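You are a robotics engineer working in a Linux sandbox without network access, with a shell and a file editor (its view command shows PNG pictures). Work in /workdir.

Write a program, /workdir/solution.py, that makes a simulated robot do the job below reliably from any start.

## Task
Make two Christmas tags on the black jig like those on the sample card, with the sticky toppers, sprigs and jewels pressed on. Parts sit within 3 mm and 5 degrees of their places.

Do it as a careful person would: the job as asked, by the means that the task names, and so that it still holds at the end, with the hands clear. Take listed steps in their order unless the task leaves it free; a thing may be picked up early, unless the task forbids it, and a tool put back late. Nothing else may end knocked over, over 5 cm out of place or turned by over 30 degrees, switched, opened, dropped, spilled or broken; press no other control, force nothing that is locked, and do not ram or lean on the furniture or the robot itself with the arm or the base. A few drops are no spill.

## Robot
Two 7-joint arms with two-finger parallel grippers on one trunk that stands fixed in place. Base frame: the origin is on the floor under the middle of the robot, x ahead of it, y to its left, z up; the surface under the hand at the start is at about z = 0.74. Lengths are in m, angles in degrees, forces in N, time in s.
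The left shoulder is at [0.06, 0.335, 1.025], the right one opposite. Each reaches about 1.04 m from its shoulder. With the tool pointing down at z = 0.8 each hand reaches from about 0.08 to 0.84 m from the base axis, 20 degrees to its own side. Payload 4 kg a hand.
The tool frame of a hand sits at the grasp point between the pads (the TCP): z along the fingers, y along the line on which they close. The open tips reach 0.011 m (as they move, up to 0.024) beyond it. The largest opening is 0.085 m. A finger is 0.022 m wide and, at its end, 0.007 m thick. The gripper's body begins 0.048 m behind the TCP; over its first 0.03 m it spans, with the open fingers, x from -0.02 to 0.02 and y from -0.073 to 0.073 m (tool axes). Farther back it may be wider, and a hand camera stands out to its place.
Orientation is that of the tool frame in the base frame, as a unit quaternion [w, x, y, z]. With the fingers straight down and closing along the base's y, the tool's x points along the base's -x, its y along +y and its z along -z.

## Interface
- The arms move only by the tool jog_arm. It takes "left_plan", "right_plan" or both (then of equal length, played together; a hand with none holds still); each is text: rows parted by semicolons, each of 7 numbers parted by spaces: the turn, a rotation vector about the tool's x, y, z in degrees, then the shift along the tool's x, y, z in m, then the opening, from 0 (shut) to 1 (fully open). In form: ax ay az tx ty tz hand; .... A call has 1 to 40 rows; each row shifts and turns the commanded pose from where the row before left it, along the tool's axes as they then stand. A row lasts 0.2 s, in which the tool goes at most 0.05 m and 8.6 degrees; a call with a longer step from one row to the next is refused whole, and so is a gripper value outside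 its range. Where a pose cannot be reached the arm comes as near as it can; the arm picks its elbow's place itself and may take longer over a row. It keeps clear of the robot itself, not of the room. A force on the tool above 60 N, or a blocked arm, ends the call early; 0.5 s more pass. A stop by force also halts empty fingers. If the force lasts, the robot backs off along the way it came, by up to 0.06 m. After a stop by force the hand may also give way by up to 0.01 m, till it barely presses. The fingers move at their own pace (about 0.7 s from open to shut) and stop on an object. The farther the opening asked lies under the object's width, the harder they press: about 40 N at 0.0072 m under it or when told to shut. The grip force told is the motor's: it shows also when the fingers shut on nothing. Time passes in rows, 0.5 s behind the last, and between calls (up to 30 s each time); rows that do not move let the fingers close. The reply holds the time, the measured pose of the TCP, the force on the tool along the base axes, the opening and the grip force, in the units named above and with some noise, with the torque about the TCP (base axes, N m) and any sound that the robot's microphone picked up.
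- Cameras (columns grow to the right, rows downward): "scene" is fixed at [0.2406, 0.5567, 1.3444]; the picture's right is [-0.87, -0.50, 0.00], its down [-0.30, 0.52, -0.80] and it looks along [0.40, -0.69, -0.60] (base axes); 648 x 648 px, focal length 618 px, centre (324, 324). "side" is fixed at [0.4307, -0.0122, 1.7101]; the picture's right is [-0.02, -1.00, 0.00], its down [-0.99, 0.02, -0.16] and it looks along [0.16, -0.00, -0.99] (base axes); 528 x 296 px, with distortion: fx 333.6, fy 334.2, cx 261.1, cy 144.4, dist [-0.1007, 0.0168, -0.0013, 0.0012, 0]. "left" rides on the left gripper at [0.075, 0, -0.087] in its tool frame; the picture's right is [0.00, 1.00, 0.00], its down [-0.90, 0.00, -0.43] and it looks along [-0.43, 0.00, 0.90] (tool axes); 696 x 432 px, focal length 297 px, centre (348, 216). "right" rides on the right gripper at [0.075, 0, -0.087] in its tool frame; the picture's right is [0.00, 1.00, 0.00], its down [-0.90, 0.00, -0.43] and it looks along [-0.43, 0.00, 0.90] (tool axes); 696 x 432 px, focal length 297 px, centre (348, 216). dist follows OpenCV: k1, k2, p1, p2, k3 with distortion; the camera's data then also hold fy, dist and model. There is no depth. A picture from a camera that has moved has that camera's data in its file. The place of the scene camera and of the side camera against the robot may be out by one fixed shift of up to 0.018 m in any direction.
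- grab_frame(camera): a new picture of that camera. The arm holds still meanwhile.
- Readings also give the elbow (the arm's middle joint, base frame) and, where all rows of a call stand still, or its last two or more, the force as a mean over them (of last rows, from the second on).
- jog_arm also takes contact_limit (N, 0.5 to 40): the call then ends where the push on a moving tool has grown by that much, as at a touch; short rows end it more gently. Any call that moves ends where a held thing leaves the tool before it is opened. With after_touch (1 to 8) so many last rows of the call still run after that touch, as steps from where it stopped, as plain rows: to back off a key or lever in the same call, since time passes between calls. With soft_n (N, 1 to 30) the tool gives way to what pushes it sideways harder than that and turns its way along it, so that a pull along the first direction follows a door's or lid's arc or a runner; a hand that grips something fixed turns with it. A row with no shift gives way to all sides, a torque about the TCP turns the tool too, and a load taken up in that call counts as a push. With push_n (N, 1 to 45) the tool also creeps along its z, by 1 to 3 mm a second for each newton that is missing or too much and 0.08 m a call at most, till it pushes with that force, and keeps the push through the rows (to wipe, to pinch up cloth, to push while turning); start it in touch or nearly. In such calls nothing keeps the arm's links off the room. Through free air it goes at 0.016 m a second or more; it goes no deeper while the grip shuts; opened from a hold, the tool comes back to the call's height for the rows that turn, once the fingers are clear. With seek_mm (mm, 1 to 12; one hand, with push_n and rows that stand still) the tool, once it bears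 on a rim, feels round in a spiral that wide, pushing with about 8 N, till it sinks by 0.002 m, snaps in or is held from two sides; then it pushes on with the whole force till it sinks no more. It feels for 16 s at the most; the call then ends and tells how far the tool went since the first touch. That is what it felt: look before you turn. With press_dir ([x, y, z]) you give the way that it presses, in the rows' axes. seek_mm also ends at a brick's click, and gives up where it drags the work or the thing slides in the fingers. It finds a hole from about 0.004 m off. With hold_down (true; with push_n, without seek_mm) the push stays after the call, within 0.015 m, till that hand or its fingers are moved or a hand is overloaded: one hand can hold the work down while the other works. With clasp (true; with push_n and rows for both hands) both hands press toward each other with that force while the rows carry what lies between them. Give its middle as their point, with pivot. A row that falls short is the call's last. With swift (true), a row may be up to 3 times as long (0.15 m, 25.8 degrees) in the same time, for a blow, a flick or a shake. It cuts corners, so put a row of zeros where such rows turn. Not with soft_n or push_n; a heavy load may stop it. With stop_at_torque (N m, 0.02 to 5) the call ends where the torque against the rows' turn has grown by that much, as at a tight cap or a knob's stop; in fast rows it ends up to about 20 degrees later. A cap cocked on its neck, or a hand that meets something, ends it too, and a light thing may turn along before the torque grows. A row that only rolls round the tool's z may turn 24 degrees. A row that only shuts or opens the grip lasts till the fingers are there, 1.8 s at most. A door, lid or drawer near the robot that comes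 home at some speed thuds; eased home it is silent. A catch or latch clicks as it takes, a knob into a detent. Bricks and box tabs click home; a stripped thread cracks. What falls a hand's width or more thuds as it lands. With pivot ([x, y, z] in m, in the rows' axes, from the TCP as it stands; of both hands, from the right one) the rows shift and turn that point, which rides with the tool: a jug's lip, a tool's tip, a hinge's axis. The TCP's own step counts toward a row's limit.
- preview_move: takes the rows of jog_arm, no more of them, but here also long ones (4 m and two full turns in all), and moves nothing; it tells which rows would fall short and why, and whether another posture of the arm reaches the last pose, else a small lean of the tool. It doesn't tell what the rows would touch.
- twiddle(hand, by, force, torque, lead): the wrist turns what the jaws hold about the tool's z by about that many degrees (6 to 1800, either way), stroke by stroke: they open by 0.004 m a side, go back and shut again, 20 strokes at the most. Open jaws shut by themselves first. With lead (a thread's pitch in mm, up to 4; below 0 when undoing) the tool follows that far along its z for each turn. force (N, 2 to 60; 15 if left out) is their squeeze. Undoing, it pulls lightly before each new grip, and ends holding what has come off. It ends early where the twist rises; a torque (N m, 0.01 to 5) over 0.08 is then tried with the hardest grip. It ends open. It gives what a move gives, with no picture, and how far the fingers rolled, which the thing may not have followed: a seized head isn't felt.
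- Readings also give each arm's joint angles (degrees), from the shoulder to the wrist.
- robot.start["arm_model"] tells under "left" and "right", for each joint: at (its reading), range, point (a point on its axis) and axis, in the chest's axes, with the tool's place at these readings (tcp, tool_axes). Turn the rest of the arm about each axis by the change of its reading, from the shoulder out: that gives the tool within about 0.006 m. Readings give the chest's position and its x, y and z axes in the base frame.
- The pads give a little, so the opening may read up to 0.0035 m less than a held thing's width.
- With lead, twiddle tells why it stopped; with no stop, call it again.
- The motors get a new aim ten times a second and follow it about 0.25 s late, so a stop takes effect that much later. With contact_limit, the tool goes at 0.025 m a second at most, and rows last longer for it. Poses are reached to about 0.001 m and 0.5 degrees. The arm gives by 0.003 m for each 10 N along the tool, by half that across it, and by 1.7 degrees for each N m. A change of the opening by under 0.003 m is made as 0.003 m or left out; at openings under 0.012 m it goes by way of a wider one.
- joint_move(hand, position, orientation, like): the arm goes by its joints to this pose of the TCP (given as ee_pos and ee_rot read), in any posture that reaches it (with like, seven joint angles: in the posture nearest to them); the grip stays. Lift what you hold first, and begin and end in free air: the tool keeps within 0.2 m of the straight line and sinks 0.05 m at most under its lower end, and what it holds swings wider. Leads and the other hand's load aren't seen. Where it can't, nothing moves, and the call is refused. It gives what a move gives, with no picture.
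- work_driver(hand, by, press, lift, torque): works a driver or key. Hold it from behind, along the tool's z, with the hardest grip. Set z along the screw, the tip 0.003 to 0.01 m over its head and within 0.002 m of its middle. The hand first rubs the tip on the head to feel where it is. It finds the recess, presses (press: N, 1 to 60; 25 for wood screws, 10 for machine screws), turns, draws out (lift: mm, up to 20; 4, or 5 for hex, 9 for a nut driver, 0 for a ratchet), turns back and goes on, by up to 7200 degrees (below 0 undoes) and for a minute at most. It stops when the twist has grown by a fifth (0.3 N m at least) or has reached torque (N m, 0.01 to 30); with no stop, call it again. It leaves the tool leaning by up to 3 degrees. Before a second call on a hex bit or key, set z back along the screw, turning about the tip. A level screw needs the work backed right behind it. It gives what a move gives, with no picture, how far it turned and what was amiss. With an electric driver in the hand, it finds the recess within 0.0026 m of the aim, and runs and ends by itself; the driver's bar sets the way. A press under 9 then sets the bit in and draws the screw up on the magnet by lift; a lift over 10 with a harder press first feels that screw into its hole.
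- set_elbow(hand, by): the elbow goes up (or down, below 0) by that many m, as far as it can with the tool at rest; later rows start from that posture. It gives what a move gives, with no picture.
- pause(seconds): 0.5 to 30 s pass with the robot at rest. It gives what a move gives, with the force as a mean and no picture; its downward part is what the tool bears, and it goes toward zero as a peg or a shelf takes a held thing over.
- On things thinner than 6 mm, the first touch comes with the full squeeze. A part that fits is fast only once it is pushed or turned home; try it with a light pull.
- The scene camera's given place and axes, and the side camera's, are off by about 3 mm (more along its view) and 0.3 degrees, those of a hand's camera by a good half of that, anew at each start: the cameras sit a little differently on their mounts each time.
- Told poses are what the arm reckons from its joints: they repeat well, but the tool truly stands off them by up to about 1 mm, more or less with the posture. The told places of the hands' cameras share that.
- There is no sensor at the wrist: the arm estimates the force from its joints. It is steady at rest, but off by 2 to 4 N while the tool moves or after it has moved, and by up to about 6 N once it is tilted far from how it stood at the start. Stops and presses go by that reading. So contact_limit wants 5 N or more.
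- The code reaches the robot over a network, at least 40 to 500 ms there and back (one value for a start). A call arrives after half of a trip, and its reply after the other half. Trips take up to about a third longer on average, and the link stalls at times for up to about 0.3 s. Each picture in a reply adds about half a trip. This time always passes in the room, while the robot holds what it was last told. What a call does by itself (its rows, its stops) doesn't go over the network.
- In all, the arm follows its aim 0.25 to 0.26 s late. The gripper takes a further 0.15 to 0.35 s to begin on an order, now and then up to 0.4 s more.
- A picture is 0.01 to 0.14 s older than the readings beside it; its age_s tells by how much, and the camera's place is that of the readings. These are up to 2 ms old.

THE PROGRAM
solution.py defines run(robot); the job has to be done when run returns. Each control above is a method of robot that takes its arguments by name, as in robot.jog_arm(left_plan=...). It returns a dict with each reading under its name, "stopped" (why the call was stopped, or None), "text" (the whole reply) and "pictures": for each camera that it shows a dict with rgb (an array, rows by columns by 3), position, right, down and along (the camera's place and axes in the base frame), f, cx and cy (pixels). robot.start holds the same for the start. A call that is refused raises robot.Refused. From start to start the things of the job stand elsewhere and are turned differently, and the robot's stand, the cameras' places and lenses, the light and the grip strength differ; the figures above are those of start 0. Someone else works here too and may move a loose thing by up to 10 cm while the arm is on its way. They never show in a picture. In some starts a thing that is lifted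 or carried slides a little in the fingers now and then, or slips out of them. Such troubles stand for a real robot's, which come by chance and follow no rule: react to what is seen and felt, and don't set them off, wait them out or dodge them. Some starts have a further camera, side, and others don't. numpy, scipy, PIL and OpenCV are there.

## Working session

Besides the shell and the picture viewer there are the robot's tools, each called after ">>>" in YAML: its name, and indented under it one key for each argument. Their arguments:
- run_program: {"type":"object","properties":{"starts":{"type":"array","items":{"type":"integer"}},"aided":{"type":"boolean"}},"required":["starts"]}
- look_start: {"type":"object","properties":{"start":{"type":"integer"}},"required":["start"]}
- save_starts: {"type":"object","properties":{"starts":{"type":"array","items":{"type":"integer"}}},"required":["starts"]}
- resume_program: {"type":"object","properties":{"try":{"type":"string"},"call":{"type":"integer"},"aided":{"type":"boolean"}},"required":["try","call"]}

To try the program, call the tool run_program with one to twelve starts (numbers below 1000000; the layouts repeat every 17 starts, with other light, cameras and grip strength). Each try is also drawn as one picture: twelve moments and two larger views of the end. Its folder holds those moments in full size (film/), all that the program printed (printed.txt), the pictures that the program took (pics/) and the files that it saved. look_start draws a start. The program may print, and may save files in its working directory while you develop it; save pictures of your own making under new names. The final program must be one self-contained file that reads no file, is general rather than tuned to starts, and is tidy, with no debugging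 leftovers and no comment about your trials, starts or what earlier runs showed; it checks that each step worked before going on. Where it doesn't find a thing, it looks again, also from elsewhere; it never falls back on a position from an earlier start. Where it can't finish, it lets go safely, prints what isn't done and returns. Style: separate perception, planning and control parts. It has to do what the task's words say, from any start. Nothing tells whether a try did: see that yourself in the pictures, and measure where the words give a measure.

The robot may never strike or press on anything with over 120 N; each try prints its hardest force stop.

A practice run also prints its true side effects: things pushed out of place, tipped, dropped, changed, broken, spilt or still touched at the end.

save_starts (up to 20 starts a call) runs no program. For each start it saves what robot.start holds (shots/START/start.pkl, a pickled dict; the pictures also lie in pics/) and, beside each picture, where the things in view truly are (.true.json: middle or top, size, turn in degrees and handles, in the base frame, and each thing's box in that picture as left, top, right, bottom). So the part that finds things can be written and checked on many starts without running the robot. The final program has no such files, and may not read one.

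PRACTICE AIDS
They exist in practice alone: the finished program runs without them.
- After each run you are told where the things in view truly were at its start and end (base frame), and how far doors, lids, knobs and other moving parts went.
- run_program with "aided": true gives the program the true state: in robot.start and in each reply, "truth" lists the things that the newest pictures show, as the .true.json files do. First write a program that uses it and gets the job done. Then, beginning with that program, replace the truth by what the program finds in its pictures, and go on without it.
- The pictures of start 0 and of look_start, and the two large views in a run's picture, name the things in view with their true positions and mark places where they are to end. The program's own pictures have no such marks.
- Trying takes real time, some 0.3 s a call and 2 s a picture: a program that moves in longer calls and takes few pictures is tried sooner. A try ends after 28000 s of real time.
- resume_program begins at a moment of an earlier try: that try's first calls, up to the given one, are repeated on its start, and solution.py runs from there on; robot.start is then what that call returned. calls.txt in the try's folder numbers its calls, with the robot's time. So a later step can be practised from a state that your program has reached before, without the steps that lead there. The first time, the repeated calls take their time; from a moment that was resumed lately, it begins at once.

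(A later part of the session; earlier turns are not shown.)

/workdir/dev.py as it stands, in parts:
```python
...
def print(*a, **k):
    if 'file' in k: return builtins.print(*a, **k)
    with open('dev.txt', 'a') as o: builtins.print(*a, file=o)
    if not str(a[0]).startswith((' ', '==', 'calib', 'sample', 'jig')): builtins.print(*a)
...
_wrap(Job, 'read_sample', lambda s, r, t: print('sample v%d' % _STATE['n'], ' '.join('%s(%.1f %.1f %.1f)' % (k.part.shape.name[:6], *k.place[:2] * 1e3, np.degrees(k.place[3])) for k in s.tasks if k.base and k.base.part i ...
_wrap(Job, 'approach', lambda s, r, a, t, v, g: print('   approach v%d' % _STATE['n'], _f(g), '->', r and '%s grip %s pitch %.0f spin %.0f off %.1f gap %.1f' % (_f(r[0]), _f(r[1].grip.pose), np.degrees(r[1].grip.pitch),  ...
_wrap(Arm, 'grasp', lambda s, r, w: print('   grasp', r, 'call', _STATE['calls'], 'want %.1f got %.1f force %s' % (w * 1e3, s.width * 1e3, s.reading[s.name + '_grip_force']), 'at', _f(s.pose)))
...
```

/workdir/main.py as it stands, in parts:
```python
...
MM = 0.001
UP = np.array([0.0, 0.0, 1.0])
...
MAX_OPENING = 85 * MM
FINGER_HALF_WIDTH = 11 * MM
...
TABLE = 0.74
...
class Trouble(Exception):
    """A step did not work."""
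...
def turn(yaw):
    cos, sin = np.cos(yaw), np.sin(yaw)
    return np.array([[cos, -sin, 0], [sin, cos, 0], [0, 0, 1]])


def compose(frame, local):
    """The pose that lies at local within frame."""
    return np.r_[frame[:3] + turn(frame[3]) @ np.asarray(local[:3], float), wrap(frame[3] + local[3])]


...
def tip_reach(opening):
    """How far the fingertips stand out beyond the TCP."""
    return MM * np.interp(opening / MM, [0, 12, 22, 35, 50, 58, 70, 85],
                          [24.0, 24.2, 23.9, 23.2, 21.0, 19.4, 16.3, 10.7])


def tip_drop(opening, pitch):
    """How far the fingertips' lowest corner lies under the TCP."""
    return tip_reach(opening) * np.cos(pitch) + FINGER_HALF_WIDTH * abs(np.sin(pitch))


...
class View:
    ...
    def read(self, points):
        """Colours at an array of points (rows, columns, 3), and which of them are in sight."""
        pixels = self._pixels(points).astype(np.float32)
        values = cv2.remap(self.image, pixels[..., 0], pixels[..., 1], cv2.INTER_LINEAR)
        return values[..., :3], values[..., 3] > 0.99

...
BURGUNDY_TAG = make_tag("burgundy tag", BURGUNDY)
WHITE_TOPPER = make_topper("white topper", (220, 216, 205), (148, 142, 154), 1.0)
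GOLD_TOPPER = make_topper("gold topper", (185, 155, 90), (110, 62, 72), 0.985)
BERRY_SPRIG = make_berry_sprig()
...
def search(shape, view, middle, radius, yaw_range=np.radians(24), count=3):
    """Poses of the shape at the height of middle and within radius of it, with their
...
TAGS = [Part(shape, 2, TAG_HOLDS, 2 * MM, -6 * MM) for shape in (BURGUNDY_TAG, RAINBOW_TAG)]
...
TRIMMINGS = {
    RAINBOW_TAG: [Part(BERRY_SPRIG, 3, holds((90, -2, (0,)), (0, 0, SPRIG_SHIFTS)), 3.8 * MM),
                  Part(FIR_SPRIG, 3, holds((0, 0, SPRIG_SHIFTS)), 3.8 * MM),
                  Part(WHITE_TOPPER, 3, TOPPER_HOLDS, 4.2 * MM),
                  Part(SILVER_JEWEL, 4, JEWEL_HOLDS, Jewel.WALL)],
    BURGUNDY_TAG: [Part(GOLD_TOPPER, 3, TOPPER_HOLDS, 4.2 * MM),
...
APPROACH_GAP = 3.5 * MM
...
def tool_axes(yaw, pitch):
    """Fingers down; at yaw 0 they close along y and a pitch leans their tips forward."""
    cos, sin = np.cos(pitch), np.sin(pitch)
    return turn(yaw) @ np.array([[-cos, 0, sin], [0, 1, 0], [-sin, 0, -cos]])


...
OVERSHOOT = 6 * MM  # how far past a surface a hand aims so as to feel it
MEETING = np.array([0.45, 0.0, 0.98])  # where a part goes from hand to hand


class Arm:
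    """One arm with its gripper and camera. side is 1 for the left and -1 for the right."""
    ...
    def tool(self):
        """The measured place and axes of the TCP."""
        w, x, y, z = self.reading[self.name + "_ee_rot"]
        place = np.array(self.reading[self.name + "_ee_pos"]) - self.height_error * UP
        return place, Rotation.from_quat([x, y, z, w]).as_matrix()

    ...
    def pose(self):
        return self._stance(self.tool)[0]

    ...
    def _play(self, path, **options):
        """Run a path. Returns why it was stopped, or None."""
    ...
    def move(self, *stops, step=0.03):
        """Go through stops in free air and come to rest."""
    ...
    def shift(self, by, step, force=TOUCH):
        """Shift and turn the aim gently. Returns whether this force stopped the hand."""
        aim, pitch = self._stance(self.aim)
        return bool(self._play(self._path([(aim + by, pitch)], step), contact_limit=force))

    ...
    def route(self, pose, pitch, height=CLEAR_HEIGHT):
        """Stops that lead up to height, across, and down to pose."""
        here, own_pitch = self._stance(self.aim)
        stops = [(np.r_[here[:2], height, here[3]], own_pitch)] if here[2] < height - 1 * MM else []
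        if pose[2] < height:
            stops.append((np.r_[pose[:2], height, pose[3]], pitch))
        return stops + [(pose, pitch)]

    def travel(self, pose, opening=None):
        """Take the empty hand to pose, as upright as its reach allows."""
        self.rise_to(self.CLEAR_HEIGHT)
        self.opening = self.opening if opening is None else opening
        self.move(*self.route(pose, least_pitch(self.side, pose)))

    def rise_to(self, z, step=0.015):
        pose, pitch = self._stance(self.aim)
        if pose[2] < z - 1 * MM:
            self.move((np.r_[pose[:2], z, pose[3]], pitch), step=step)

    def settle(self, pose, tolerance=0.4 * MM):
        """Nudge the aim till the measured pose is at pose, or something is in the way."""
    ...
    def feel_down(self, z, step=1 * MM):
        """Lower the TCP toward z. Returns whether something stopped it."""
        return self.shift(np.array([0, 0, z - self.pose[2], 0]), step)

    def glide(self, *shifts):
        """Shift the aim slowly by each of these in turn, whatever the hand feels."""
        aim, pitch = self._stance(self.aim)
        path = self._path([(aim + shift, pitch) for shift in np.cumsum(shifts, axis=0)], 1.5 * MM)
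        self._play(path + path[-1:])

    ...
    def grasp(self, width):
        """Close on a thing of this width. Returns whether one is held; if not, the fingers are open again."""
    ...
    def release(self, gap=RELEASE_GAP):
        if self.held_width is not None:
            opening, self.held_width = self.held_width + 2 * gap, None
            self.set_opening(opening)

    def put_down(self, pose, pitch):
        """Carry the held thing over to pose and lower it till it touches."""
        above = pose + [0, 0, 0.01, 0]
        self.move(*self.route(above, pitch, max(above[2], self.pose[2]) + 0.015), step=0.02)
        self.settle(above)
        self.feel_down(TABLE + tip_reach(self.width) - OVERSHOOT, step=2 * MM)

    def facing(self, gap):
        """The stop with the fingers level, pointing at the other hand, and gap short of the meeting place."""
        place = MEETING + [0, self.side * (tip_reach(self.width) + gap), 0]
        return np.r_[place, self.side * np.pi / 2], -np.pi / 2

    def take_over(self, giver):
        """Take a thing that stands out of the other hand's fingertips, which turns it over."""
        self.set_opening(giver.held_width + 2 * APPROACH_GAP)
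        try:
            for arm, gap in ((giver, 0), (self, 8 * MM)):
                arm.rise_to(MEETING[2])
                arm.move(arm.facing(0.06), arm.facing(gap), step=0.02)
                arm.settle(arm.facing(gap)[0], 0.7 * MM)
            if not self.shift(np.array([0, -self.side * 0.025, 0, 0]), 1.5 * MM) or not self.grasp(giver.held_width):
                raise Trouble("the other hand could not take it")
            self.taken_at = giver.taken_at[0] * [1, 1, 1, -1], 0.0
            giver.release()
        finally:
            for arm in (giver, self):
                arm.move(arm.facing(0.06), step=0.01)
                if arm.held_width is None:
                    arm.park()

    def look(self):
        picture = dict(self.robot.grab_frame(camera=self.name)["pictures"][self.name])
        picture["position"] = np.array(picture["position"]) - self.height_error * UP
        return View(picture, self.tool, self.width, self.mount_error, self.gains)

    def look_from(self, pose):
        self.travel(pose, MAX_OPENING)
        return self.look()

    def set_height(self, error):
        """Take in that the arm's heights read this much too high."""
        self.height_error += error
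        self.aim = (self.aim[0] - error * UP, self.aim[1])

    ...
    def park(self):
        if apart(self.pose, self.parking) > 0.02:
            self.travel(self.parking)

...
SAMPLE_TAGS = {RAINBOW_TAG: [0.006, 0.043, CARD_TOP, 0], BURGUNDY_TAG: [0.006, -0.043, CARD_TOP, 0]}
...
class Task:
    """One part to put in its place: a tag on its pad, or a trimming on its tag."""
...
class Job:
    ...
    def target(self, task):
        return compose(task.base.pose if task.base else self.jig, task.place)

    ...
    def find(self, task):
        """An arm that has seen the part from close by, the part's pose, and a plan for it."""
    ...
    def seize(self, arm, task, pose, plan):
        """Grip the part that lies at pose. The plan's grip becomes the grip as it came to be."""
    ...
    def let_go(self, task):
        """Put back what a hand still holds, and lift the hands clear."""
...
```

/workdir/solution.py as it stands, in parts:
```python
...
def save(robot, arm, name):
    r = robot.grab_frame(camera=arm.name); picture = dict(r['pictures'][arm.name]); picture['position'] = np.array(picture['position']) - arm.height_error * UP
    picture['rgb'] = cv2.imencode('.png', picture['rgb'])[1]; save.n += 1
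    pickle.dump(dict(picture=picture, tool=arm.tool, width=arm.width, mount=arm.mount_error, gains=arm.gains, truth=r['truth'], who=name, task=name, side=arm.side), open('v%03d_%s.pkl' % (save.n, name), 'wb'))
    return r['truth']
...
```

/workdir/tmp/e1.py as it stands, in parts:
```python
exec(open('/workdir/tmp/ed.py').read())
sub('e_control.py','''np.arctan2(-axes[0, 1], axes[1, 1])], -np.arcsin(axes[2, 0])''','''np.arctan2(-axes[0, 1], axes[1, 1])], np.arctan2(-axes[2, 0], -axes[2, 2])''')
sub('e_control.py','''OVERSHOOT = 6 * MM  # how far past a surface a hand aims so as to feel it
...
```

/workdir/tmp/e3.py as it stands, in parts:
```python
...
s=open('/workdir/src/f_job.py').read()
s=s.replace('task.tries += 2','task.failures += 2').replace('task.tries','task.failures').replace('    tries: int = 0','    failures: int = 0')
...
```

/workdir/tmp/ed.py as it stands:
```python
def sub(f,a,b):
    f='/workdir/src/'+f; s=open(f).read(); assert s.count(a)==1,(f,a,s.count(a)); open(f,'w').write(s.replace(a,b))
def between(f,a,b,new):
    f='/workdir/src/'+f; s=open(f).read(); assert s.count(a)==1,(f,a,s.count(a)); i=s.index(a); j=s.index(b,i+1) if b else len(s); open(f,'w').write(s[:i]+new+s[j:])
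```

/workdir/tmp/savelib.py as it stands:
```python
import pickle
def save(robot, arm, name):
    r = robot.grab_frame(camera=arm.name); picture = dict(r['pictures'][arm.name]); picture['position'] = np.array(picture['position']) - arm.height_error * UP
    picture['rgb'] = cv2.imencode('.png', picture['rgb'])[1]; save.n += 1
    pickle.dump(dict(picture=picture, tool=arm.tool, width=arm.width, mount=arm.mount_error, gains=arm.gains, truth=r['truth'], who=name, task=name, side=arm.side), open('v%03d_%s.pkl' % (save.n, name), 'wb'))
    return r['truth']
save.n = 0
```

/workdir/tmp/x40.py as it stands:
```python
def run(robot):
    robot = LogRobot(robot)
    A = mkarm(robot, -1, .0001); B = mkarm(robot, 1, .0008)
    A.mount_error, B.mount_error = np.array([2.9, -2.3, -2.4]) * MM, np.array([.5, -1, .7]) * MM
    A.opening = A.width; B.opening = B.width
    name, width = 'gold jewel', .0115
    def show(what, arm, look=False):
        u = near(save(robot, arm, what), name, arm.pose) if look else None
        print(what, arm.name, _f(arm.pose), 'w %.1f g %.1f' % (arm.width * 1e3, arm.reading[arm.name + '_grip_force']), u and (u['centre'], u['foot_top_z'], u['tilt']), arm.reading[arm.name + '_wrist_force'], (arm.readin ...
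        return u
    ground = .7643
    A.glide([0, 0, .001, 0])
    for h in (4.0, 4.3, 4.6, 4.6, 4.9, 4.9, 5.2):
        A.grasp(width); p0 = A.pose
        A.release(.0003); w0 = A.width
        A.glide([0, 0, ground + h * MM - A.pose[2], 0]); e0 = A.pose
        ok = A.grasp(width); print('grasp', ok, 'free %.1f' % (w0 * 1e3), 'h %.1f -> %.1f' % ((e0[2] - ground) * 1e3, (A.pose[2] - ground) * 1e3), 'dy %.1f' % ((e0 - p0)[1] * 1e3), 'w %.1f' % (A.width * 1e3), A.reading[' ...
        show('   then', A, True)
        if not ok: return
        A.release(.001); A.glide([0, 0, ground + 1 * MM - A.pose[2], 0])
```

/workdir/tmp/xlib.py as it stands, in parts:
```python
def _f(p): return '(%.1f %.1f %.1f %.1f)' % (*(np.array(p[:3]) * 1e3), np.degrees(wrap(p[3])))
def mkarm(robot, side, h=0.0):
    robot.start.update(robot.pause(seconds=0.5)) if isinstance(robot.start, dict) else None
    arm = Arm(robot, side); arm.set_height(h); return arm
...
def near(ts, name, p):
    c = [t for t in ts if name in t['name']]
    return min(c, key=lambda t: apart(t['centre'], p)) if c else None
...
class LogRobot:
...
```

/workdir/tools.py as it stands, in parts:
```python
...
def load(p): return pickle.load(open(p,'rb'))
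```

>>> resume_program:
  try: "056_start17"
  call: 298
  aided: true

```text
start 17: the program ran to its end; ended at 549 s after 52 calls; force stops 0; side effects: none; picture: runs/059_start17/film.png
truly, at the start (base frame, m): thick rainbow tag middle [0.722, 0.191, 0.763], turned -91.0 degrees; white joy topper middle [0.571, 0.161, 0.765], turned -91.0 degrees; fir sprig middle [0.755, 0.119, 0.765], turned -91.0 degrees; berry sprig middle [0.7, 0.119, 0.765], turned -91.0 degrees; silver jewel middle [0.645, 0.12, 0.765], turned -91.0 degrees; thick burgundy tag middle [0.695, -0.261, 0.763], turned -98.0 degrees; gold joy topper middle [0.552, -0.208, 0.765], turned -98.0 degrees; gold jewel middle [0.74, -0.194, 0.765], turned -98.0 degrees; gold jewel middle [0.686, -0.186, 0.765], turned -98.0 degrees; gold jewel middle [0.631, -0.179, 0.765], turned -98.0 degrees; red album page middle [0.559, 0.33, 0.757], turned -90.0 degrees; letter s block middle [0.545, -0.34, 0.752], turned -85.0 degrees; gold album cover middle [0.645, 0.33, 0.757], turned -90.0 degrees; page rest middle [0.645, 0.33, 0.748], turned -90.0 degrees; rainbow trimmings board middle [0.656, 0.16, 0.751], turned -91.0 degrees; letter r block middle [0.545, -0.405, 0.752], turned -88.0 degrees
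truly, at the end (base frame, m): thick rainbow tag middle [0.574, 0.018, 0.757], turned -89.0 degrees; white joy topper middle [0.571, 0.018, 0.761], turned -90.0 degrees; fir sprig middle [0.605, 0.021, 0.76], turned -82.0 degrees; berry sprig middle [0.533, 0.026, 0.76], turned -90.0 degrees; silver jewel middle [0.645, 0.119, 0.765], turned -91.0 degrees; thick burgundy tag middle [0.575, -0.069, 0.757], turned -90.0 degrees; gold joy topper middle [0.571, -0.068, 0.761], turned -90.0 degrees; gold jewel middle [0.535, -0.063, 0.761], turned -90.0 degrees; gold jewel middle [0.449, -0.025, 0.743], turned 105.0 degrees; gold jewel middle [0.606, -0.054, 0.761], turned -89.0 degrees; burgundy trimmings board middle [0.636, -0.221, 0.751], turned -99.0 degrees; rainbow trimmings board middle [0.656, 0.159, 0.751], turned -91.0 degrees; red album page middle [0.559, 0.33, 0.757], turned -90.0 degrees; sample card middle [0.735, -0.025, 0.745], turned -90.0 degrees; letter s block middle [0.545, -0.34, 0.752], turned -85.0 degrees; gold album cover middle [0.645, 0.33, 0.757], turned -90.0 degrees
grasp True free 11.5 h 4.2 -> 4.2 dy 0.1 w 11.5 19.4
   then right (450.1 -24.2 768.5 0.3) w 11.5 g 19.4 ([0.45, -0.024, 0.747], [0.743, 0.75], 180) [0.4, -1.6, -0.9] 
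grasp True free 11.5 h 4.7 -> 4.7 dy -0.1 w 11.5 19.2
   then right (449.7 -24.6 769.0 0.3) w 11.5 g 19.2 ([0.449, -0.025, 0.747], [0.744, 0.75], 180) [-1.2, -0.5, -0.9] 
grasp True free 11.5 h 4.3 -> 4.3 dy 0.1 w 11.5 16.4
   then right (449.7 -24.6 768.6 0.3) w 11.5 g 16.4 ([0.449, -0.025, 0.746], [0.743, 0.75], 180) [-0.1, 2.7, -1.7] 
grasp True free 11.5 h 5.1 -> 5.0 dy 0.1 w 11.5 17.0
   then right (449.6 -24.7 769.3 0.3) w 11.5 g 17.0 ([0.449, -0.025, 0.747], [0.744, 0.751], 180) [0.2, -1.0, -3.2] 
grasp True free 11.5 h 4.7 -> 4.7 dy 0.1 w 11.5 16.7
   then right (449.6 -24.6 769.0 0.3) w 11.5 g 16.7 ([0.449, -0.025, 0.746], [0.743, 0.75], 180) [-0.4, -0.4, -0.5] 
grasp True free 11.5 h 4.2 -> 4.1 dy -0.2 w 11.5 17.0
   then right (449.5 -24.7 768.4 0.3) w 11.5 g 17.0 ([0.449, -0.025, 0.746], [0.743, 0.75], 180) [0.1, 1.0, 0.0] 
grasp True free 11.5 h 5.4 -> 5.4 dy -0.3 w 11.5 19.4
   then right (450.0 -25.2 769.7 0.3) w 11.5 g 19.4 ([0.449, -0.025, 0.748], [0.744, 0.751], 180) [0.4, 0.5, -0.3]
```

```bash
cd /workdir; grep -n "0.0, 0.0, 0.0" runs/059_start17/log.txt | cut -c1-150 | head -12; sed -i 's/A.release(.0003); w0 = A.width/A.release(.0006); w0 = A.width; print(A.reading["right_grip_force"], end=" ")/' tmp/x40.py; cat main.py tmp/xlib.py tmp/savelib.py tmp/x40.py > solution.py
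```

```text
2:4 497.4 right 1 [] [0.0, 0.0, 0.0] [0.45, -0.0243, 0.7652] F [-1.5, -0.5, -0.4] w 0.0115 16.9  []
3:5 498.2 right 1 [] [0.0, 0.0, 0.0] [0.45, -0.0243, 0.7652] F [-1.4, -0.5, -0.4] w 0.0115 16.3  []
5:7 501.0 right 1 [] [0.0, 0.0, 0.0] [0.4501, -0.0242, 0.7686] F [0.4, -1.6, -0.9] w 0.0115 19.4  []
6:9 502.4 right 1 [] [0.0, 0.0, 0.0] [0.4501, -0.0242, 0.7686] F [0.6, -1.5, -0.8] w 0.0137 0.0  []
8:11 505.1 right 1 [] [0.0, 0.0, 0.0] [0.4502, -0.0245, 0.765] F [-1.1, 0.3, 1.2] w 0.0115 16.5  []
9:12 505.9 right 1 [] [0.0, 0.0, 0.0] [0.4501, -0.0245, 0.765] F [-1.2, 0.1, 1.2] w 0.0115 16.2  []
11:14 508.6 right 1 [] [0.0, 0.0, 0.0] [0.4497, -0.0246, 0.7691] F [-1.2, -0.5, -0.9] w 0.0115 19.2  []
12:16 510.1 right 1 [] [0.0, 0.0, 0.0] [0.4497, -0.0246, 0.7691] F [-1.1, -0.5, -0.9] w 0.0137 0.1  []
14:18 512.6 right 1 [] [0.0, 0.0, 0.0] [0.4502, -0.0247, 0.7655] F [-0.7, -0.8, 1.7] w 0.0115 16.4  []
15:19 513.4 right 1 [] [0.0, 0.0, 0.0] [0.4502, -0.0247, 0.7655] F [-0.7, -0.9, 1.8] w 0.0115 17.0  []
17:21 516.1 right 1 [] [0.0, 0.0, 0.0] [0.4497, -0.0246, 0.7687] F [-0.1, 2.7, -1.7] w 0.0115 16.4  []
18:23 517.6 right 1 [] [0.0, 0.0, 0.0] [0.4497, -0.0246, 0.7687] F [0.0, 2.7, -1.7] w 0.0141 0.1  []
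```

>>> resume_program:
  try: "056_start17"
  call: 298
  aided: true

```text
start 17: the program ran to its end; ended at 504 s after 10 calls; force stops 0; side effects: joy stone b is still touched; picture: runs/060_start17/film.png
truly, at the start (base frame, m): thick rainbow tag middle [0.722, 0.191, 0.763], turned -91.0 degrees; white joy topper middle [0.571, 0.161, 0.765], turned -91.0 degrees; fir sprig middle [0.755, 0.119, 0.765], turned -91.0 degrees; berry sprig middle [0.7, 0.119, 0.765], turned -91.0 degrees; silver jewel middle [0.645, 0.12, 0.765], turned -91.0 degrees; thick burgundy tag middle [0.695, -0.261, 0.763], turned -98.0 degrees; gold joy topper middle [0.552, -0.208, 0.765], turned -98.0 degrees; gold jewel middle [0.74, -0.194, 0.765], turned -98.0 degrees; gold jewel middle [0.686, -0.186, 0.765], turned -98.0 degrees; gold jewel middle [0.631, -0.179, 0.765], turned -98.0 degrees; red album page middle [0.559, 0.33, 0.757], turned -90.0 degrees; letter s block middle [0.545, -0.34, 0.752], turned -85.0 degrees; gold album cover middle [0.645, 0.33, 0.757], turned -90.0 degrees; page rest middle [0.645, 0.33, 0.748], turned -90.0 degrees; rainbow trimmings board middle [0.656, 0.16, 0.751], turned -91.0 degrees; letter r block middle [0.545, -0.405, 0.752], turned -88.0 degrees
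truly, at the end (base frame, m): thick rainbow tag middle [0.574, 0.018, 0.757], turned -89.0 degrees; white joy topper middle [0.571, 0.018, 0.761], turned -90.0 degrees; fir sprig middle [0.605, 0.021, 0.76], turned -82.0 degrees; berry sprig middle [0.533, 0.026, 0.76], turned -90.0 degrees; silver jewel middle [0.645, 0.119, 0.765], turned -91.0 degrees; thick burgundy tag middle [0.575, -0.069, 0.757], turned -90.0 degrees; gold joy topper middle [0.571, -0.068, 0.761], turned -90.0 degrees; gold jewel middle [0.535, -0.063, 0.761], turned -90.0 degrees; gold jewel middle [0.45, -0.032, 0.743], turned 109.0 degrees; gold jewel middle [0.606, -0.054, 0.761], turned -89.0 degrees; burgundy trimmings board middle [0.636, -0.221, 0.751], turned -99.0 degrees; rainbow trimmings board middle [0.656, 0.159, 0.751], turned -91.0 degrees; red album page middle [0.559, 0.33, 0.757], turned -90.0 degrees; sample card middle [0.735, -0.025, 0.745], turned -90.0 degrees; letter s block middle [0.545, -0.34, 0.752], turned -85.0 degrees; gold album cover middle [0.645, 0.33, 0.757], turned -90.0 degrees
0.1 grasp False free 14.1 h 4.5 -> 6.0 dy -0.4 w 12.6 0.0
   then right (450.0 -23.5 770.3 0.2) w 12.6 g 0.0 ([0.45, -0.032, 0.743], [0.74, 0.746], 180) [-0.5, 0.9, 4.8]
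```

```bash
cd /workdir; cat > tmp/u4.py <<'E'
import glob,re
out=[]
for f in glob.glob('runs/0[345]*/dev.txt')+glob.glob('runs/0[23]*/printed.txt'):
    L=open(f).read().split('\n')
    for i,l in enumerate(L):
        m=re.search(r'grasp (\w+) call \d+ want 1[12]\.\d got (\S+) force (\S+) at \(\S+ \S+ (\S+)',l)
        if m:
            n=re.search(r'clear (\S+) pitch (\S+)',L[i+1])
            t=[re.search(r'touch .*?\) \(\S+ \S+ (\S+)',x) for x in L[i+1:i+7]]; t=[x for x in t if x]
            if n and abs(float(n[2]))<1: out.append((float(n[1]),float(m[2]),round(float(t[0][1])-758-24.2,1) if t else None))
print(sorted(out,key=lambda o:o[0]))
E
./py tmp/u4.py
```

```text
[(0.1, 11.6, None), (0.5, 11.7, None), (0.6, 11.6, 0.3), (0.6, 12.0, 0.3), (0.7, 12.0, 0.2), (0.7, 12.0, 0.6), (0.7, 11.7, 0.5), (0.7, 11.7, None), (0.7, 12.1, 0.5), (0.7, 11.6, 0.7), (0.8, 11.6, 0.5), (0.8, 11.6, 0.7), (0.8, 12.0, 0.0), (0.8, 11.7, 0.4), (0.8, 11.6, 0.6), (0.8, 11.6, 0.8), (0.9, 11.7, None), (0.9, 12.1, 1.1), (0.9, 11.7, 0.6), (0.9, 11.6, 0.1), (0.9, 11.6, 0.1), (0.9, 11.6, None), (0.9, 11.5, None), (0.9, 11.5, None), (1.0, 11.9, 0.6), (1.0, 11.6, 0.6), (1.0, 12.0, 1.0), (1.0, 11.6, 0.7), (1.0, 11.6, 0.8), (1.0, 11.6, None), (1.0, 11.7, 0.7), (1.0, 11.6, None), (1.1, 11.5, 1.1), (1.1, 11.6, 1.2), (1.1, 11.9, 1.0), (1.1, 11.6, 0.6), (1.1, 11.6, 0.9), (1.1, 11.6, None), (1.1, 11.7, 0.8), (1.1, 12.1, None), (1.1, 11.6, 0.9), (1.1, 11.6, 0.7), (1.1, 11.6, 1.3), (1.1, 12.0, 1.2), (1.2, 11.5, None), (1.2, 11.6, 1.0), (1.2, 12.0, 1.4), (1.2, 11.6, 1.1), (1.2, 11.9, 0.7), (1.2, 11.6, 0.9), (1.2, 11.6, 0.9), (1.2, 11.6, 1.3), (1.2, 12.0, 1.2), (1.2, 11.6, 0.9), (1.2, 12.0, 0.4), (1.3, 11.5, 0.8), (1.3, 11.7, 1.4), (1.3, 11.7, 1.0), (1.3, 11.9, 0.9), (1.3, 11.6, 1.0), (1.3, 11.6, 0.8), (1.3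, 11.7, 1.0), (1.3, 12.1, 1.1), (1.3, 11.7, 0.9), (1.4, 11.5, 1.1), (1.4, 11.5, 1.3), (1.4, 11.5, 1.4), (1.4, 12.0, 1.2), (1.4, 11.7, 1.1), (1.4, 11.9, 1.1), (1.4, 12.1, 1.2), (1.4, 12.0, 1.7), (1.5, 12.0, 1.6), (1.5, 12.0, 1.1), (1.5, 11.5, 0.9), (1.6, 11.5, 1.4), (1.6, 11.6, 1.4), (1.7, 11.5, 3.3), (1.7, 11.5, 1.3), (1.7, 11.9, 1.4), (1.7, 12.0, 1.6), (1.7, 11.7, 1.7), (1.8, 11.5, 1.6), (1.9, 11.7, None)]
```

```bash
cd /workdir; cat > tmp/e2.py <<'E'
exec(open('/workdir/tmp/ed.py').read())
sub('e_control.py','''MEETING = np.array([0.45, 0.0, 0.98])  # where a part goes from hand to hand
''','''MEETING = np.array([0.45, 0.0, 0.98])  # where a part goes from hand to hand
CORNER_PITCH = np.radians(35)  # with it, the corners of one hand's pads fit between the other's
''')
between('e_control.py','''    def put_down(self''','''    def look(self):''','''    def put_down(self, pose, pitch):
        """Carry the held thing over to pose and lower it till it touches."""
        above = pose + [0, 0, 0.01, 0]
        self.move(*self.route(above, pitch, max(above[2], self.pose[2]) + 0.015), step=0.02)
        self.settle(above)
        self.feel_down(TABLE + tip_drop(self.width, pitch) - OVERSHOOT, step=2 * MM)

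    def roll(self, angle):
        """Turn the hand about its fingers' axis."""
        place, axes = self.aim
        path = [(place, axes @ turn(part)) for part in np.linspace(0, angle, int(abs(angle) / self.ROW_TURN) + 2)]
        self._play(path[1:] + path[-1:])

    def take_over(self, giver, spot, width):
        """Take a thing from the other hand, crosswise and from its far side, which turns it over.
        spot is the middle of its near side in the giver's tool frame."""
        yaw, pitch, back = self.side * np.pi / 2, CORNER_PITCH - np.pi / 2, np.array([0, self.side, 0, 0])
        for arm in (self, giver):
            arm.rise_to(MEETING[2])
        giver.move((np.r_[MEETING, -yaw], -np.pi / 2), step=0.02)
        offered = giver.aim
        giver.roll(self.side * np.pi / 2)
        corner = giver.tool[0] + giver.tool[1] @ spot + 1.2 * MM * UP
        tcp = np.r_[corner - tool_axes(yaw, pitch) @ [FINGER_HALF_WIDTH, 0, tip_reach(width)], yaw]
        try:
            self.opening = width + 2 * APPROACH_GAP
            self.move((tcp + 0.06 * back, pitch), (tcp + 12 * MM * back, pitch), step=0.02)
            self.settle(tcp + 10 * MM * back)
            self.shift(-13 * MM * back, 1 * MM)
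            if not self.grasp(width):
                raise Trouble("the other hand could not take it")
            giver.release()
        finally:
            self.move((tcp + 0.06 * back, pitch), step=0.01)
            giver.roll(-self.side * np.pi / 2)
            (giver if giver.held_width is None else self).park()

''')
sub('e_control.py','''        offered = giver.aim
''','')
E
./py tmp/e2.py; ./build.sh
cat > tmp/x41.py <<'E'
def run(robot):
    robot = LogRobot(robot)
    A = mkarm(robot, -1, .0001); B = mkarm(robot, 1, .0008)
    A.mount_error, B.mount_error = np.array([2.9, -2.3, -2.4]) * MM, np.array([.5, -1, .7]) * MM
    A.opening = A.width; B.opening = B.width
    name, width, H = 'gold jewel', .0119, .0065
    def show(what, arm, look=False):
        u = near(save(robot, arm, what), name, arm.pose) if look else None
        print(what, arm.name, _f(arm.pose), 'w %.1f g %.1f' % (arm.width * 1e3, arm.reading[arm.name + '_grip_force']), u and (u['centre'], u['foot_top_z'], u['tilt']), arm.reading[arm.name + '_wrist_force'], (arm.reading['stopped'] or '')[:30])
        return u
    ground = .7643; spot = np.array([.45, -.025, .74 + tip_drop(width, CORNER_PITCH), 0])
    A.glide([0, 0, .0015, 0]); A.grasp(width); h = A.pose[2] - ground; print('h', h)
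    g = Arm.grasp
    def g2(self, w):
        show('met', self, True); r = g(self, w); show('closed', self, True); return r
    Arm.grasp = g2
    B.take_over(A, np.array([0, 0, tip_reach(width) + h - H]), width); show('taken', B, True)
    print(A.reading['right_joint angles'], B.reading['left_joint angles'])
    B.put_down(spot, CORNER_PITCH); show('down', B, True); robot.grab_frame(camera='scene'); B.release(); B.rise_to(.82); show('left', B, True); B.park()
    print(A.reading['right_joint angles'], B.reading['left_joint angles'])
E
cat main.py tmp/xlib.py tmp/savelib.py tmp/x41.py > solution.py
```

```text
(no output)
```

>>> resume_program:
  try: "056_start17"
  call: 298
  aided: true

```text
start 17: the program ran to its end; ended at 549 s after 31 calls; force stops 0; side effects: none; picture: runs/061_start17/film.png
truly, at the start (base frame, m): thick rainbow tag middle [0.722, 0.191, 0.763], turned -91.0 degrees; white joy topper middle [0.571, 0.161, 0.765], turned -91.0 degrees; fir sprig middle [0.755, 0.119, 0.765], turned -91.0 degrees; berry sprig middle [0.7, 0.119, 0.765], turned -91.0 degrees; silver jewel middle [0.645, 0.12, 0.765], turned -91.0 degrees; thick burgundy tag middle [0.695, -0.261, 0.763], turned -98.0 degrees; gold joy topper middle [0.552, -0.208, 0.765], turned -98.0 degrees; gold jewel middle [0.74, -0.194, 0.765], turned -98.0 degrees; gold jewel middle [0.686, -0.186, 0.765], turned -98.0 degrees; gold jewel middle [0.631, -0.179, 0.765], turned -98.0 degrees; red album page middle [0.559, 0.33, 0.757], turned -90.0 degrees; letter s block middle [0.545, -0.34, 0.752], turned -85.0 degrees; gold album cover middle [0.645, 0.33, 0.757], turned -90.0 degrees; page rest middle [0.645, 0.33, 0.748], turned -90.0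 degrees; rainbow trimmings board middle [0.656, 0.16, 0.751], turned -91.0 degrees; letter r block middle [0.545, -0.405, 0.752], turned -88.0 degrees
truly, at the end (base frame, m): thick rainbow tag middle [0.574, 0.018, 0.757], turned -89.0 degrees; white joy topper middle [0.571, 0.018, 0.761], turned -90.0 degrees; fir sprig middle [0.605, 0.021, 0.76], turned -82.0 degrees; berry sprig middle [0.533, 0.026, 0.76], turned -90.0 degrees; silver jewel middle [0.645, 0.119, 0.765], turned -91.0 degrees; thick burgundy tag middle [0.575, -0.069, 0.757], turned -90.0 degrees; gold joy topper middle [0.571, -0.068, 0.761], turned -90.0 degrees; gold jewel middle [0.535, -0.063, 0.761], turned -90.0 degrees; gold jewel middle [0.457, -0.025, 0.743], turned -15.0 degrees; gold jewel middle [0.606, -0.054, 0.761], turned -89.0 degrees; letter r block middle [0.545, -0.405, 0.752], turned -88.0 degrees; letter s block middle [0.545, -0.34, 0.752], turned -85.0 degrees; red album page middle [0.559, 0.33, 0.757], turned -90.0 degrees; red wedge middle [0.625, -0.405, 0.75], turned -90.0 degrees; letter x block middle [0.625, -0.34, 0.752], turned -93.0 degrees; gold album cover middle [0.645, 0.33, 0.757], turned -90.0 degrees
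h 0.0010000000000000009
met left (451.8 42.2 986.5 90.0) w 19.2 g 0.1 ([0.451, 0.022, 0.981], [0.973, 0.988], 90) [-5.0, 0.5, -2.5] 
closed left (451.3 42.6 986.9 89.9) w 11.5 g 16.4 ([0.452, 0.021, 0.98], [0.973, 0.988], 90) [-5.3, 1.1, -2.0] 
taken left (451.3 105.7 986.8 90.0) w 11.5 g 19.3 ([0.452, 0.084, 0.981], [0.973, 0.988], 91) [-3.9, -3.0, -0.7] 
[-45.6, 16.1, -47.5, 102.1, 12.7, 67.7, 134.2] [-35.7, 34.4, -45.1, 111.7, -44.3, 48.3, 118.7]
down left (449.7 -25.2 766.1 0.1) w 11.5 g 19.6 ([0.457, -0.025, 0.745], [0.741, 0.748], 1) [-2.8, 0.5, 2.0] stopped in row 7 (left hand): 
left left (449.7 -25.5 820.7 0.1) w 14.8 g 0.0 ([0.457, -0.025, 0.743], [0.74, 0.746], 0) [-2.9, 0.9, 0.0] 
[-45.6, 16.1, -47.5, 102.1, 12.7, 67.7, 134.2] [-31.7, 12.5, -28.3, 102.6, 6.2, 66.4, 141.8]
```

```bash
cd /workdir; cat > mkstate.py <<'E'
"""print code that rebuilds the Job after prepare, from a run's dev.txt and tasks.pkl"""
import sys,re,pickle,numpy as np
run=sys.argv[1]; txt=open(f'/workdir/runs/{run}/dev.txt').read()
num=lambda s:[float(x) for x in s.split()]
cal={m[1]:(float(m[2]),num(m[3]),num(m[4])) for m in re.finditer(r'calib (\w+) h (\S+) mount \[(.*?)\] gains \[(.*?)\]',txt)}
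jig=num(re.findall(r'calib .* jig \((.*?)\)',txt)[-1]); card=num(re.search(r'sample card \((.*?)\)',txt)[1])
tasks=[(n,np.round(p,5).tolist()) for n,p,_ in pickle.load(open(f'/workdir/runs/{run}/tasks.pkl','rb'))]
print(f'''
def restore(robot):
    job = Job(robot); P = lambda p: np.r_[np.array(p[:3]) * MM, np.radians(p[3])]
    job.jig, job.card = P({jig}), P({card})
    for arm in job.arms.values():
        h, mount, gains = {cal}[arm.name]
        arm.set_height(h * MM); arm.mount_error = np.array(mount) * MM; arm.gains = np.array(gains); arm.opening = arm.width
    parts = {{p.shape.name: p for p in TAGS + sum(TRIMMINGS.values(), [])}}
    for name, place in {tasks}:
        part = parts[name.split(' on ')[0]]
        if ' on ' in name: job.tasks.append(Task(part, base, np.array(place), compose(base.sample, place)))
        else:
            base = Task(part, None, np.array(place), compose(job.card, SAMPLE_TAGS[part.shape])); job.tasks.append(base)
    return job
''')
E
for s in 17 18 19 20 21 22 23 26; do grep -m3 "^==" runs/054_start$s/dev.txt | awk '{print $NF}' | tr '\n' ' '; echo $s; done
cat > tmp/x42.py <<'E'
def flip_down(job, task, place):
    """place: x, y, z of the ground, yaw of the hand"""
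    A, pose, plan = job.find(task); job.seize(A, task, pose, plan); B = job.arms[-A.side]; shape, grip = task.part.shape, plan.grip
    outline = shape.outline @ turn(grip.pose[3])[:2, :2]; across = outline[np.abs(outline[:, 1]) < 3 * MM, 0]
    local = turn(grip.pose[3]) @ [(across.max() + across.min()) / 2, 0, 2 * MM if isinstance(shape, Jewel) else 3 * MM] - grip.pose[:3]
    B.take_over(A, local @ tool_axes(grip.pose[3], grip.pitch), np.ptp(across))
    print(task, 'pitch %.0f' % np.degrees(grip.pitch), 'taken w %.1f of %.1f' % (B.width * 1e3, np.ptp(across) * 1e3))
    tcp = np.r_[place[:2], place[2] + tip_drop(B.width, CORNER_PITCH), place[3]]
    B.put_down(tcp, CORNER_PITCH); B.release(); B.rise_to(.85)
    t = near(save(job.robot, B, 'down'), _NAMES[shape.name], tcp); print('   ', t['centre'], t['tilt'])
_NAMES = {'berry sprig': 'berry', 'fir sprig': 'fir sprig', 'white topper': 'white joy', 'gold topper': 'gold joy', 'silver jewel': 'silver jewel', 'gold jewel': 'gold jewel'}
def run(robot):
    robot = LogRobot(robot); robot.start.update(robot.pause(seconds=0.5)); job = restore(robot)
    for t in job.tasks:
        if t.base is None: t.pose = job.target(t); t.laid = True
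    j = job.jig; done = set()
    spots = {'gold topper': (-.12, -.05), 'white topper': (-.12, .05), 'berry sprig': (-.18, .06), 'fir sprig': (-.18, -.06), 'gold jewel': (-.18, -.012), 'silver jewel': (-.18, .018)}
    for name, (x, y) in spots.items():
        task = next(t for t in job.tasks if t.part.shape.name == name)
        try: flip_down(job, task, np.r_[j[0] + x, j[1] + y, TABLE, 0])
        except Trouble as e: print(name, e); job.let_go(task)
    for side in (1, -1):
        arm = job.arm(side)
        for x, y, z, yaw in ((-.15, 0, .11, 0), (-.15, 0, .15, 90), (-.13, .05 * side, .07, 0), (-.17, 0, .07, 90), (-.18, .06 * side, .07, 90)):
            arm.travel(np.r_[j[0] + x, j[1] + y, TABLE + z, np.radians(yaw) * side], MAX_OPENING); save(robot, arm, 'backs')
E
(cat main.py tmp/xlib.py tmp/savelib.py; ./py mkstate.py 054_start17; cat tmp/x42.py) > solution.py
```

```text
39 62 87 17
41 63 88 18
40 67 93 19
41 65 88 20
40 68 93 21
41 64 94 22
39 63 89 23
39 66 90 26
```

>>> resume_program:
  try: "054_start17"
  call: 87
  aided: true

```text
start 17: the program crashed; ended at 166 s after 2 calls; force stops 0; side effects: none; picture: runs/062_start17/film.png
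truly, at the start (base frame, m): thick rainbow tag middle [0.722, 0.191, 0.763], turned -91.0 degrees; white joy topper middle [0.571, 0.161, 0.765], turned -91.0 degrees; fir sprig middle [0.755, 0.119, 0.765], turned -91.0 degrees; berry sprig middle [0.7, 0.119, 0.765], turned -91.0 degrees; silver jewel middle [0.645, 0.12, 0.765], turned -91.0 degrees; thick burgundy tag middle [0.695, -0.261, 0.763], turned -98.0 degrees; gold joy topper middle [0.552, -0.208, 0.765], turned -98.0 degrees; gold jewel middle [0.74, -0.194, 0.765], turned -98.0 degrees; gold jewel middle [0.686, -0.186, 0.765], turned -98.0 degrees; gold jewel middle [0.631, -0.179, 0.765], turned -98.0 degrees; red album page middle [0.559, 0.33, 0.757], turned -90.0 degrees; letter s block middle [0.545, -0.34, 0.752], turned -85.0 degrees; gold album cover middle [0.645, 0.33, 0.757], turned -90.0 degrees; page rest middle [0.645, 0.33, 0.748], turned -90.0 degrees; rainbow trimmings board middle [0.656, 0.16, 0.751], turned -91.0 degrees; letter r block middle [0.545, -0.405, 0.752], turned -88.0 degrees
truly, at the end (base frame, m): thick rainbow tag middle [0.574, 0.018, 0.757], turned -90.0 degrees; white joy topper middle [0.571, 0.161, 0.765], turned -91.0 degrees; fir sprig middle [0.755, 0.119, 0.765], turned -91.0 degrees; berry sprig middle [0.7, 0.119, 0.765], turned -91.0 degrees; silver jewel middle [0.645, 0.12, 0.765], turned -91.0 degrees; thick burgundy tag middle [0.575, -0.068, 0.757], turned -90.0 degrees; gold joy topper middle [0.552, -0.208, 0.765], turned -98.0 degrees; gold jewel middle [0.74, -0.194, 0.765], turned -98.0 degrees; gold jewel middle [0.686, -0.186, 0.765], turned -98.0 degrees; gold jewel middle [0.631, -0.179, 0.765], turned -98.0 degrees; sample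 card middle [0.735, -0.025, 0.745], turned -90.0 degrees; rainbow trimmings board middle [0.656, 0.16, 0.751], turned -91.0 degrees; burgundy trimmings board middle [0.636, -0.22, 0.751], turned -98.0 degrees; letter r block middle [0.545, -0.405, 0.752], turned -88.0 degrees; letter s block middle [0.545, -0.34, 0.752], turned -85.0 degrees; joy tag leaflet middle [0.92, 0.031, 0.873], turned -89.0 degrees
Traceback (most recent call last):
  File "solution.py", line 1797, in run
    try: flip_down(job, task, np.r_[j[0] + x, j[1] + y, TABLE, 0])
         ~~~~~~~~~^^^^^^^^^^^^^^^^^^^^^^^^^^^^^^^^^^^^^^^^^^^^^^^^
  File "solution.py", line 1780, in flip_down
    A, pose, plan = job.find(task); job.seize(A, task, pose, plan); B = job.arms[-A.side]; shape, grip = task.part.shape, plan.grip
                    ~~~~~~~~^^^^^^
  File "solution.py", line 1494, in find
    for arm, view, guess in itertools.islice(self.sightings(task), APPROACHES):
                            ~~~~~~~~~~~~~~~~^^^^^^^^^^^^^^^^^^^^^^^^^^^^^^^^^^
  File "solution.py", line 1408, in sightings
    arm = self.arm(side if abs(spot[1] - self.jig[1]) < 0.06 else self.side_of(spot))
  File "solution.py", line 1297, in arm
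    self.arms[-side].park()
    ~~~~~~~~~~~~~~~~~~~~~^^
  File "solution.py", line 1231, in park
    self.travel(self.parking)
    ~~~~~~~~~~~^^^^^^^^^^^^^^
  File "solution.py", line 1089, in travel
    self.move(*self.route(pose, least_pitch(self.side, pose)))
    ~~~~~~~~~^^^^^^^^^^^^^^^^^^^^^^^^^^^^^^^^^^^^^^^^^^^^^^^^^
  File "solution.py", line 1057, in move
    stopped = self._play(path + path[-1:])
  File "solution.py", line 1044, in _play
    self.reading = self.robot.jog_arm(**self._plan(piece), **options)
                   ~~~~~~~~~~~~~~~~~~^^^^^^^^^^^^^^^^^^^^^^^^^^^^^^^^
  File "solution.py", line 1749, in g
    r = f(**a); s.n += 1
Refused: 1.001176 is not a number from 0 to 1
```

```bash
cd /workdir; sed -i 's/arm.opening = arm.width/arm.opening = min(arm.width, MAX_OPENING)/' mkstate.py; (cat main.py tmp/xlib.py tmp/savelib.py; ./py mkstate.py 054_start17; cat tmp/x42.py) > solution.py
```

```text
(no output)
```

>>> resume_program:
  try: "054_start17"
  call: 87
  aided: true

```text
start 17: the program ran to its end; ended at 639 s after 236 calls; force stops 0; side effects: none; picture: runs/063_start17/film.png
truly, at the start (base frame, m): thick rainbow tag middle [0.722, 0.191, 0.763], turned -91.0 degrees; white joy topper middle [0.571, 0.161, 0.765], turned -91.0 degrees; fir sprig middle [0.755, 0.119, 0.765], turned -91.0 degrees; berry sprig middle [0.7, 0.119, 0.765], turned -91.0 degrees; silver jewel middle [0.645, 0.12, 0.765], turned -91.0 degrees; thick burgundy tag middle [0.695, -0.261, 0.763], turned -98.0 degrees; gold joy topper middle [0.552, -0.208, 0.765], turned -98.0 degrees; gold jewel middle [0.74, -0.194, 0.765], turned -98.0 degrees; gold jewel middle [0.686, -0.186, 0.765], turned -98.0 degrees; gold jewel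 middle [0.631, -0.179, 0.765], turned -98.0 degrees; red album page middle [0.559, 0.33, 0.757], turned -90.0 degrees; letter s block middle [0.545, -0.34, 0.752], turned -85.0 degrees; gold album cover middle [0.645, 0.33, 0.757], turned -90.0 degrees; page rest middle [0.645, 0.33, 0.748], turned -90.0 degrees; rainbow trimmings board middle [0.656, 0.16, 0.751], turned -91.0 degrees; letter r block middle [0.545, -0.405, 0.752], turned -88.0 degrees
truly, at the end (base frame, m): thick rainbow tag middle [0.574, 0.018, 0.757], turned -90.0 degrees; white joy topper middle [0.46, 0.029, 0.742], turned 0.0 degrees; fir sprig middle [0.401, -0.085, 0.742], turned -1.0 degrees; berry sprig middle [0.399, 0.035, 0.743], turned 92.0 degrees; silver jewel middle [0.4, -0.008, 0.743], turned 22.0 degrees; thick burgundy tag middle [0.575, -0.068, 0.757], turned -90.0 degrees; gold joy topper middle [0.462, -0.079, 0.742], turned 179.0 degrees; gold jewel middle [0.74, -0.194, 0.765], turned -98.0 degrees; gold jewel middle [0.686, -0.186, 0.765], turned -98.0 degrees; gold jewel middle [0.402, -0.037, 0.743], turned 161.0 degrees; red album page middle [0.559, 0.33, 0.757], turned -90.0 degrees; burgundy trimmings board middle [0.636, -0.219, 0.751], turned -98.0 degrees; letter s block middle [0.545, -0.34, 0.752], turned -85.0 degrees; gold album cover middle [0.645, 0.33, 0.757], turned -90.0 degrees; page rest middle [0.645, 0.33, 0.748], turned -90.0 degrees; album back middle [0.605, 0.51, 0.751], turned -90.0 degrees
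gold topper on the burgundy tag pitch 0 taken w 39.6 of 36.6
    [0.462, -0.079, 0.742] 180
white topper on the rainbow tag pitch 0 taken w 40.0 of 37.3
    [0.46, 0.029, 0.742] 180
berry sprig on the rainbow tag pitch 0 taken w 35.2 of 35.4
    [0.399, 0.035, 0.743] 180
fir sprig on the rainbow tag pitch 3 taken w 14.8 of 14.2
    [0.401, -0.085, 0.742] 180
gold jewel on the burgundy tag pitch 0 taken w 11.5 of 11.9
    [0.402, -0.037, 0.743] 180
silver jewel on the rainbow tag pitch 0 taken w 11.8 of 11.9
    [0.4, -0.008, 0.743] 180
```

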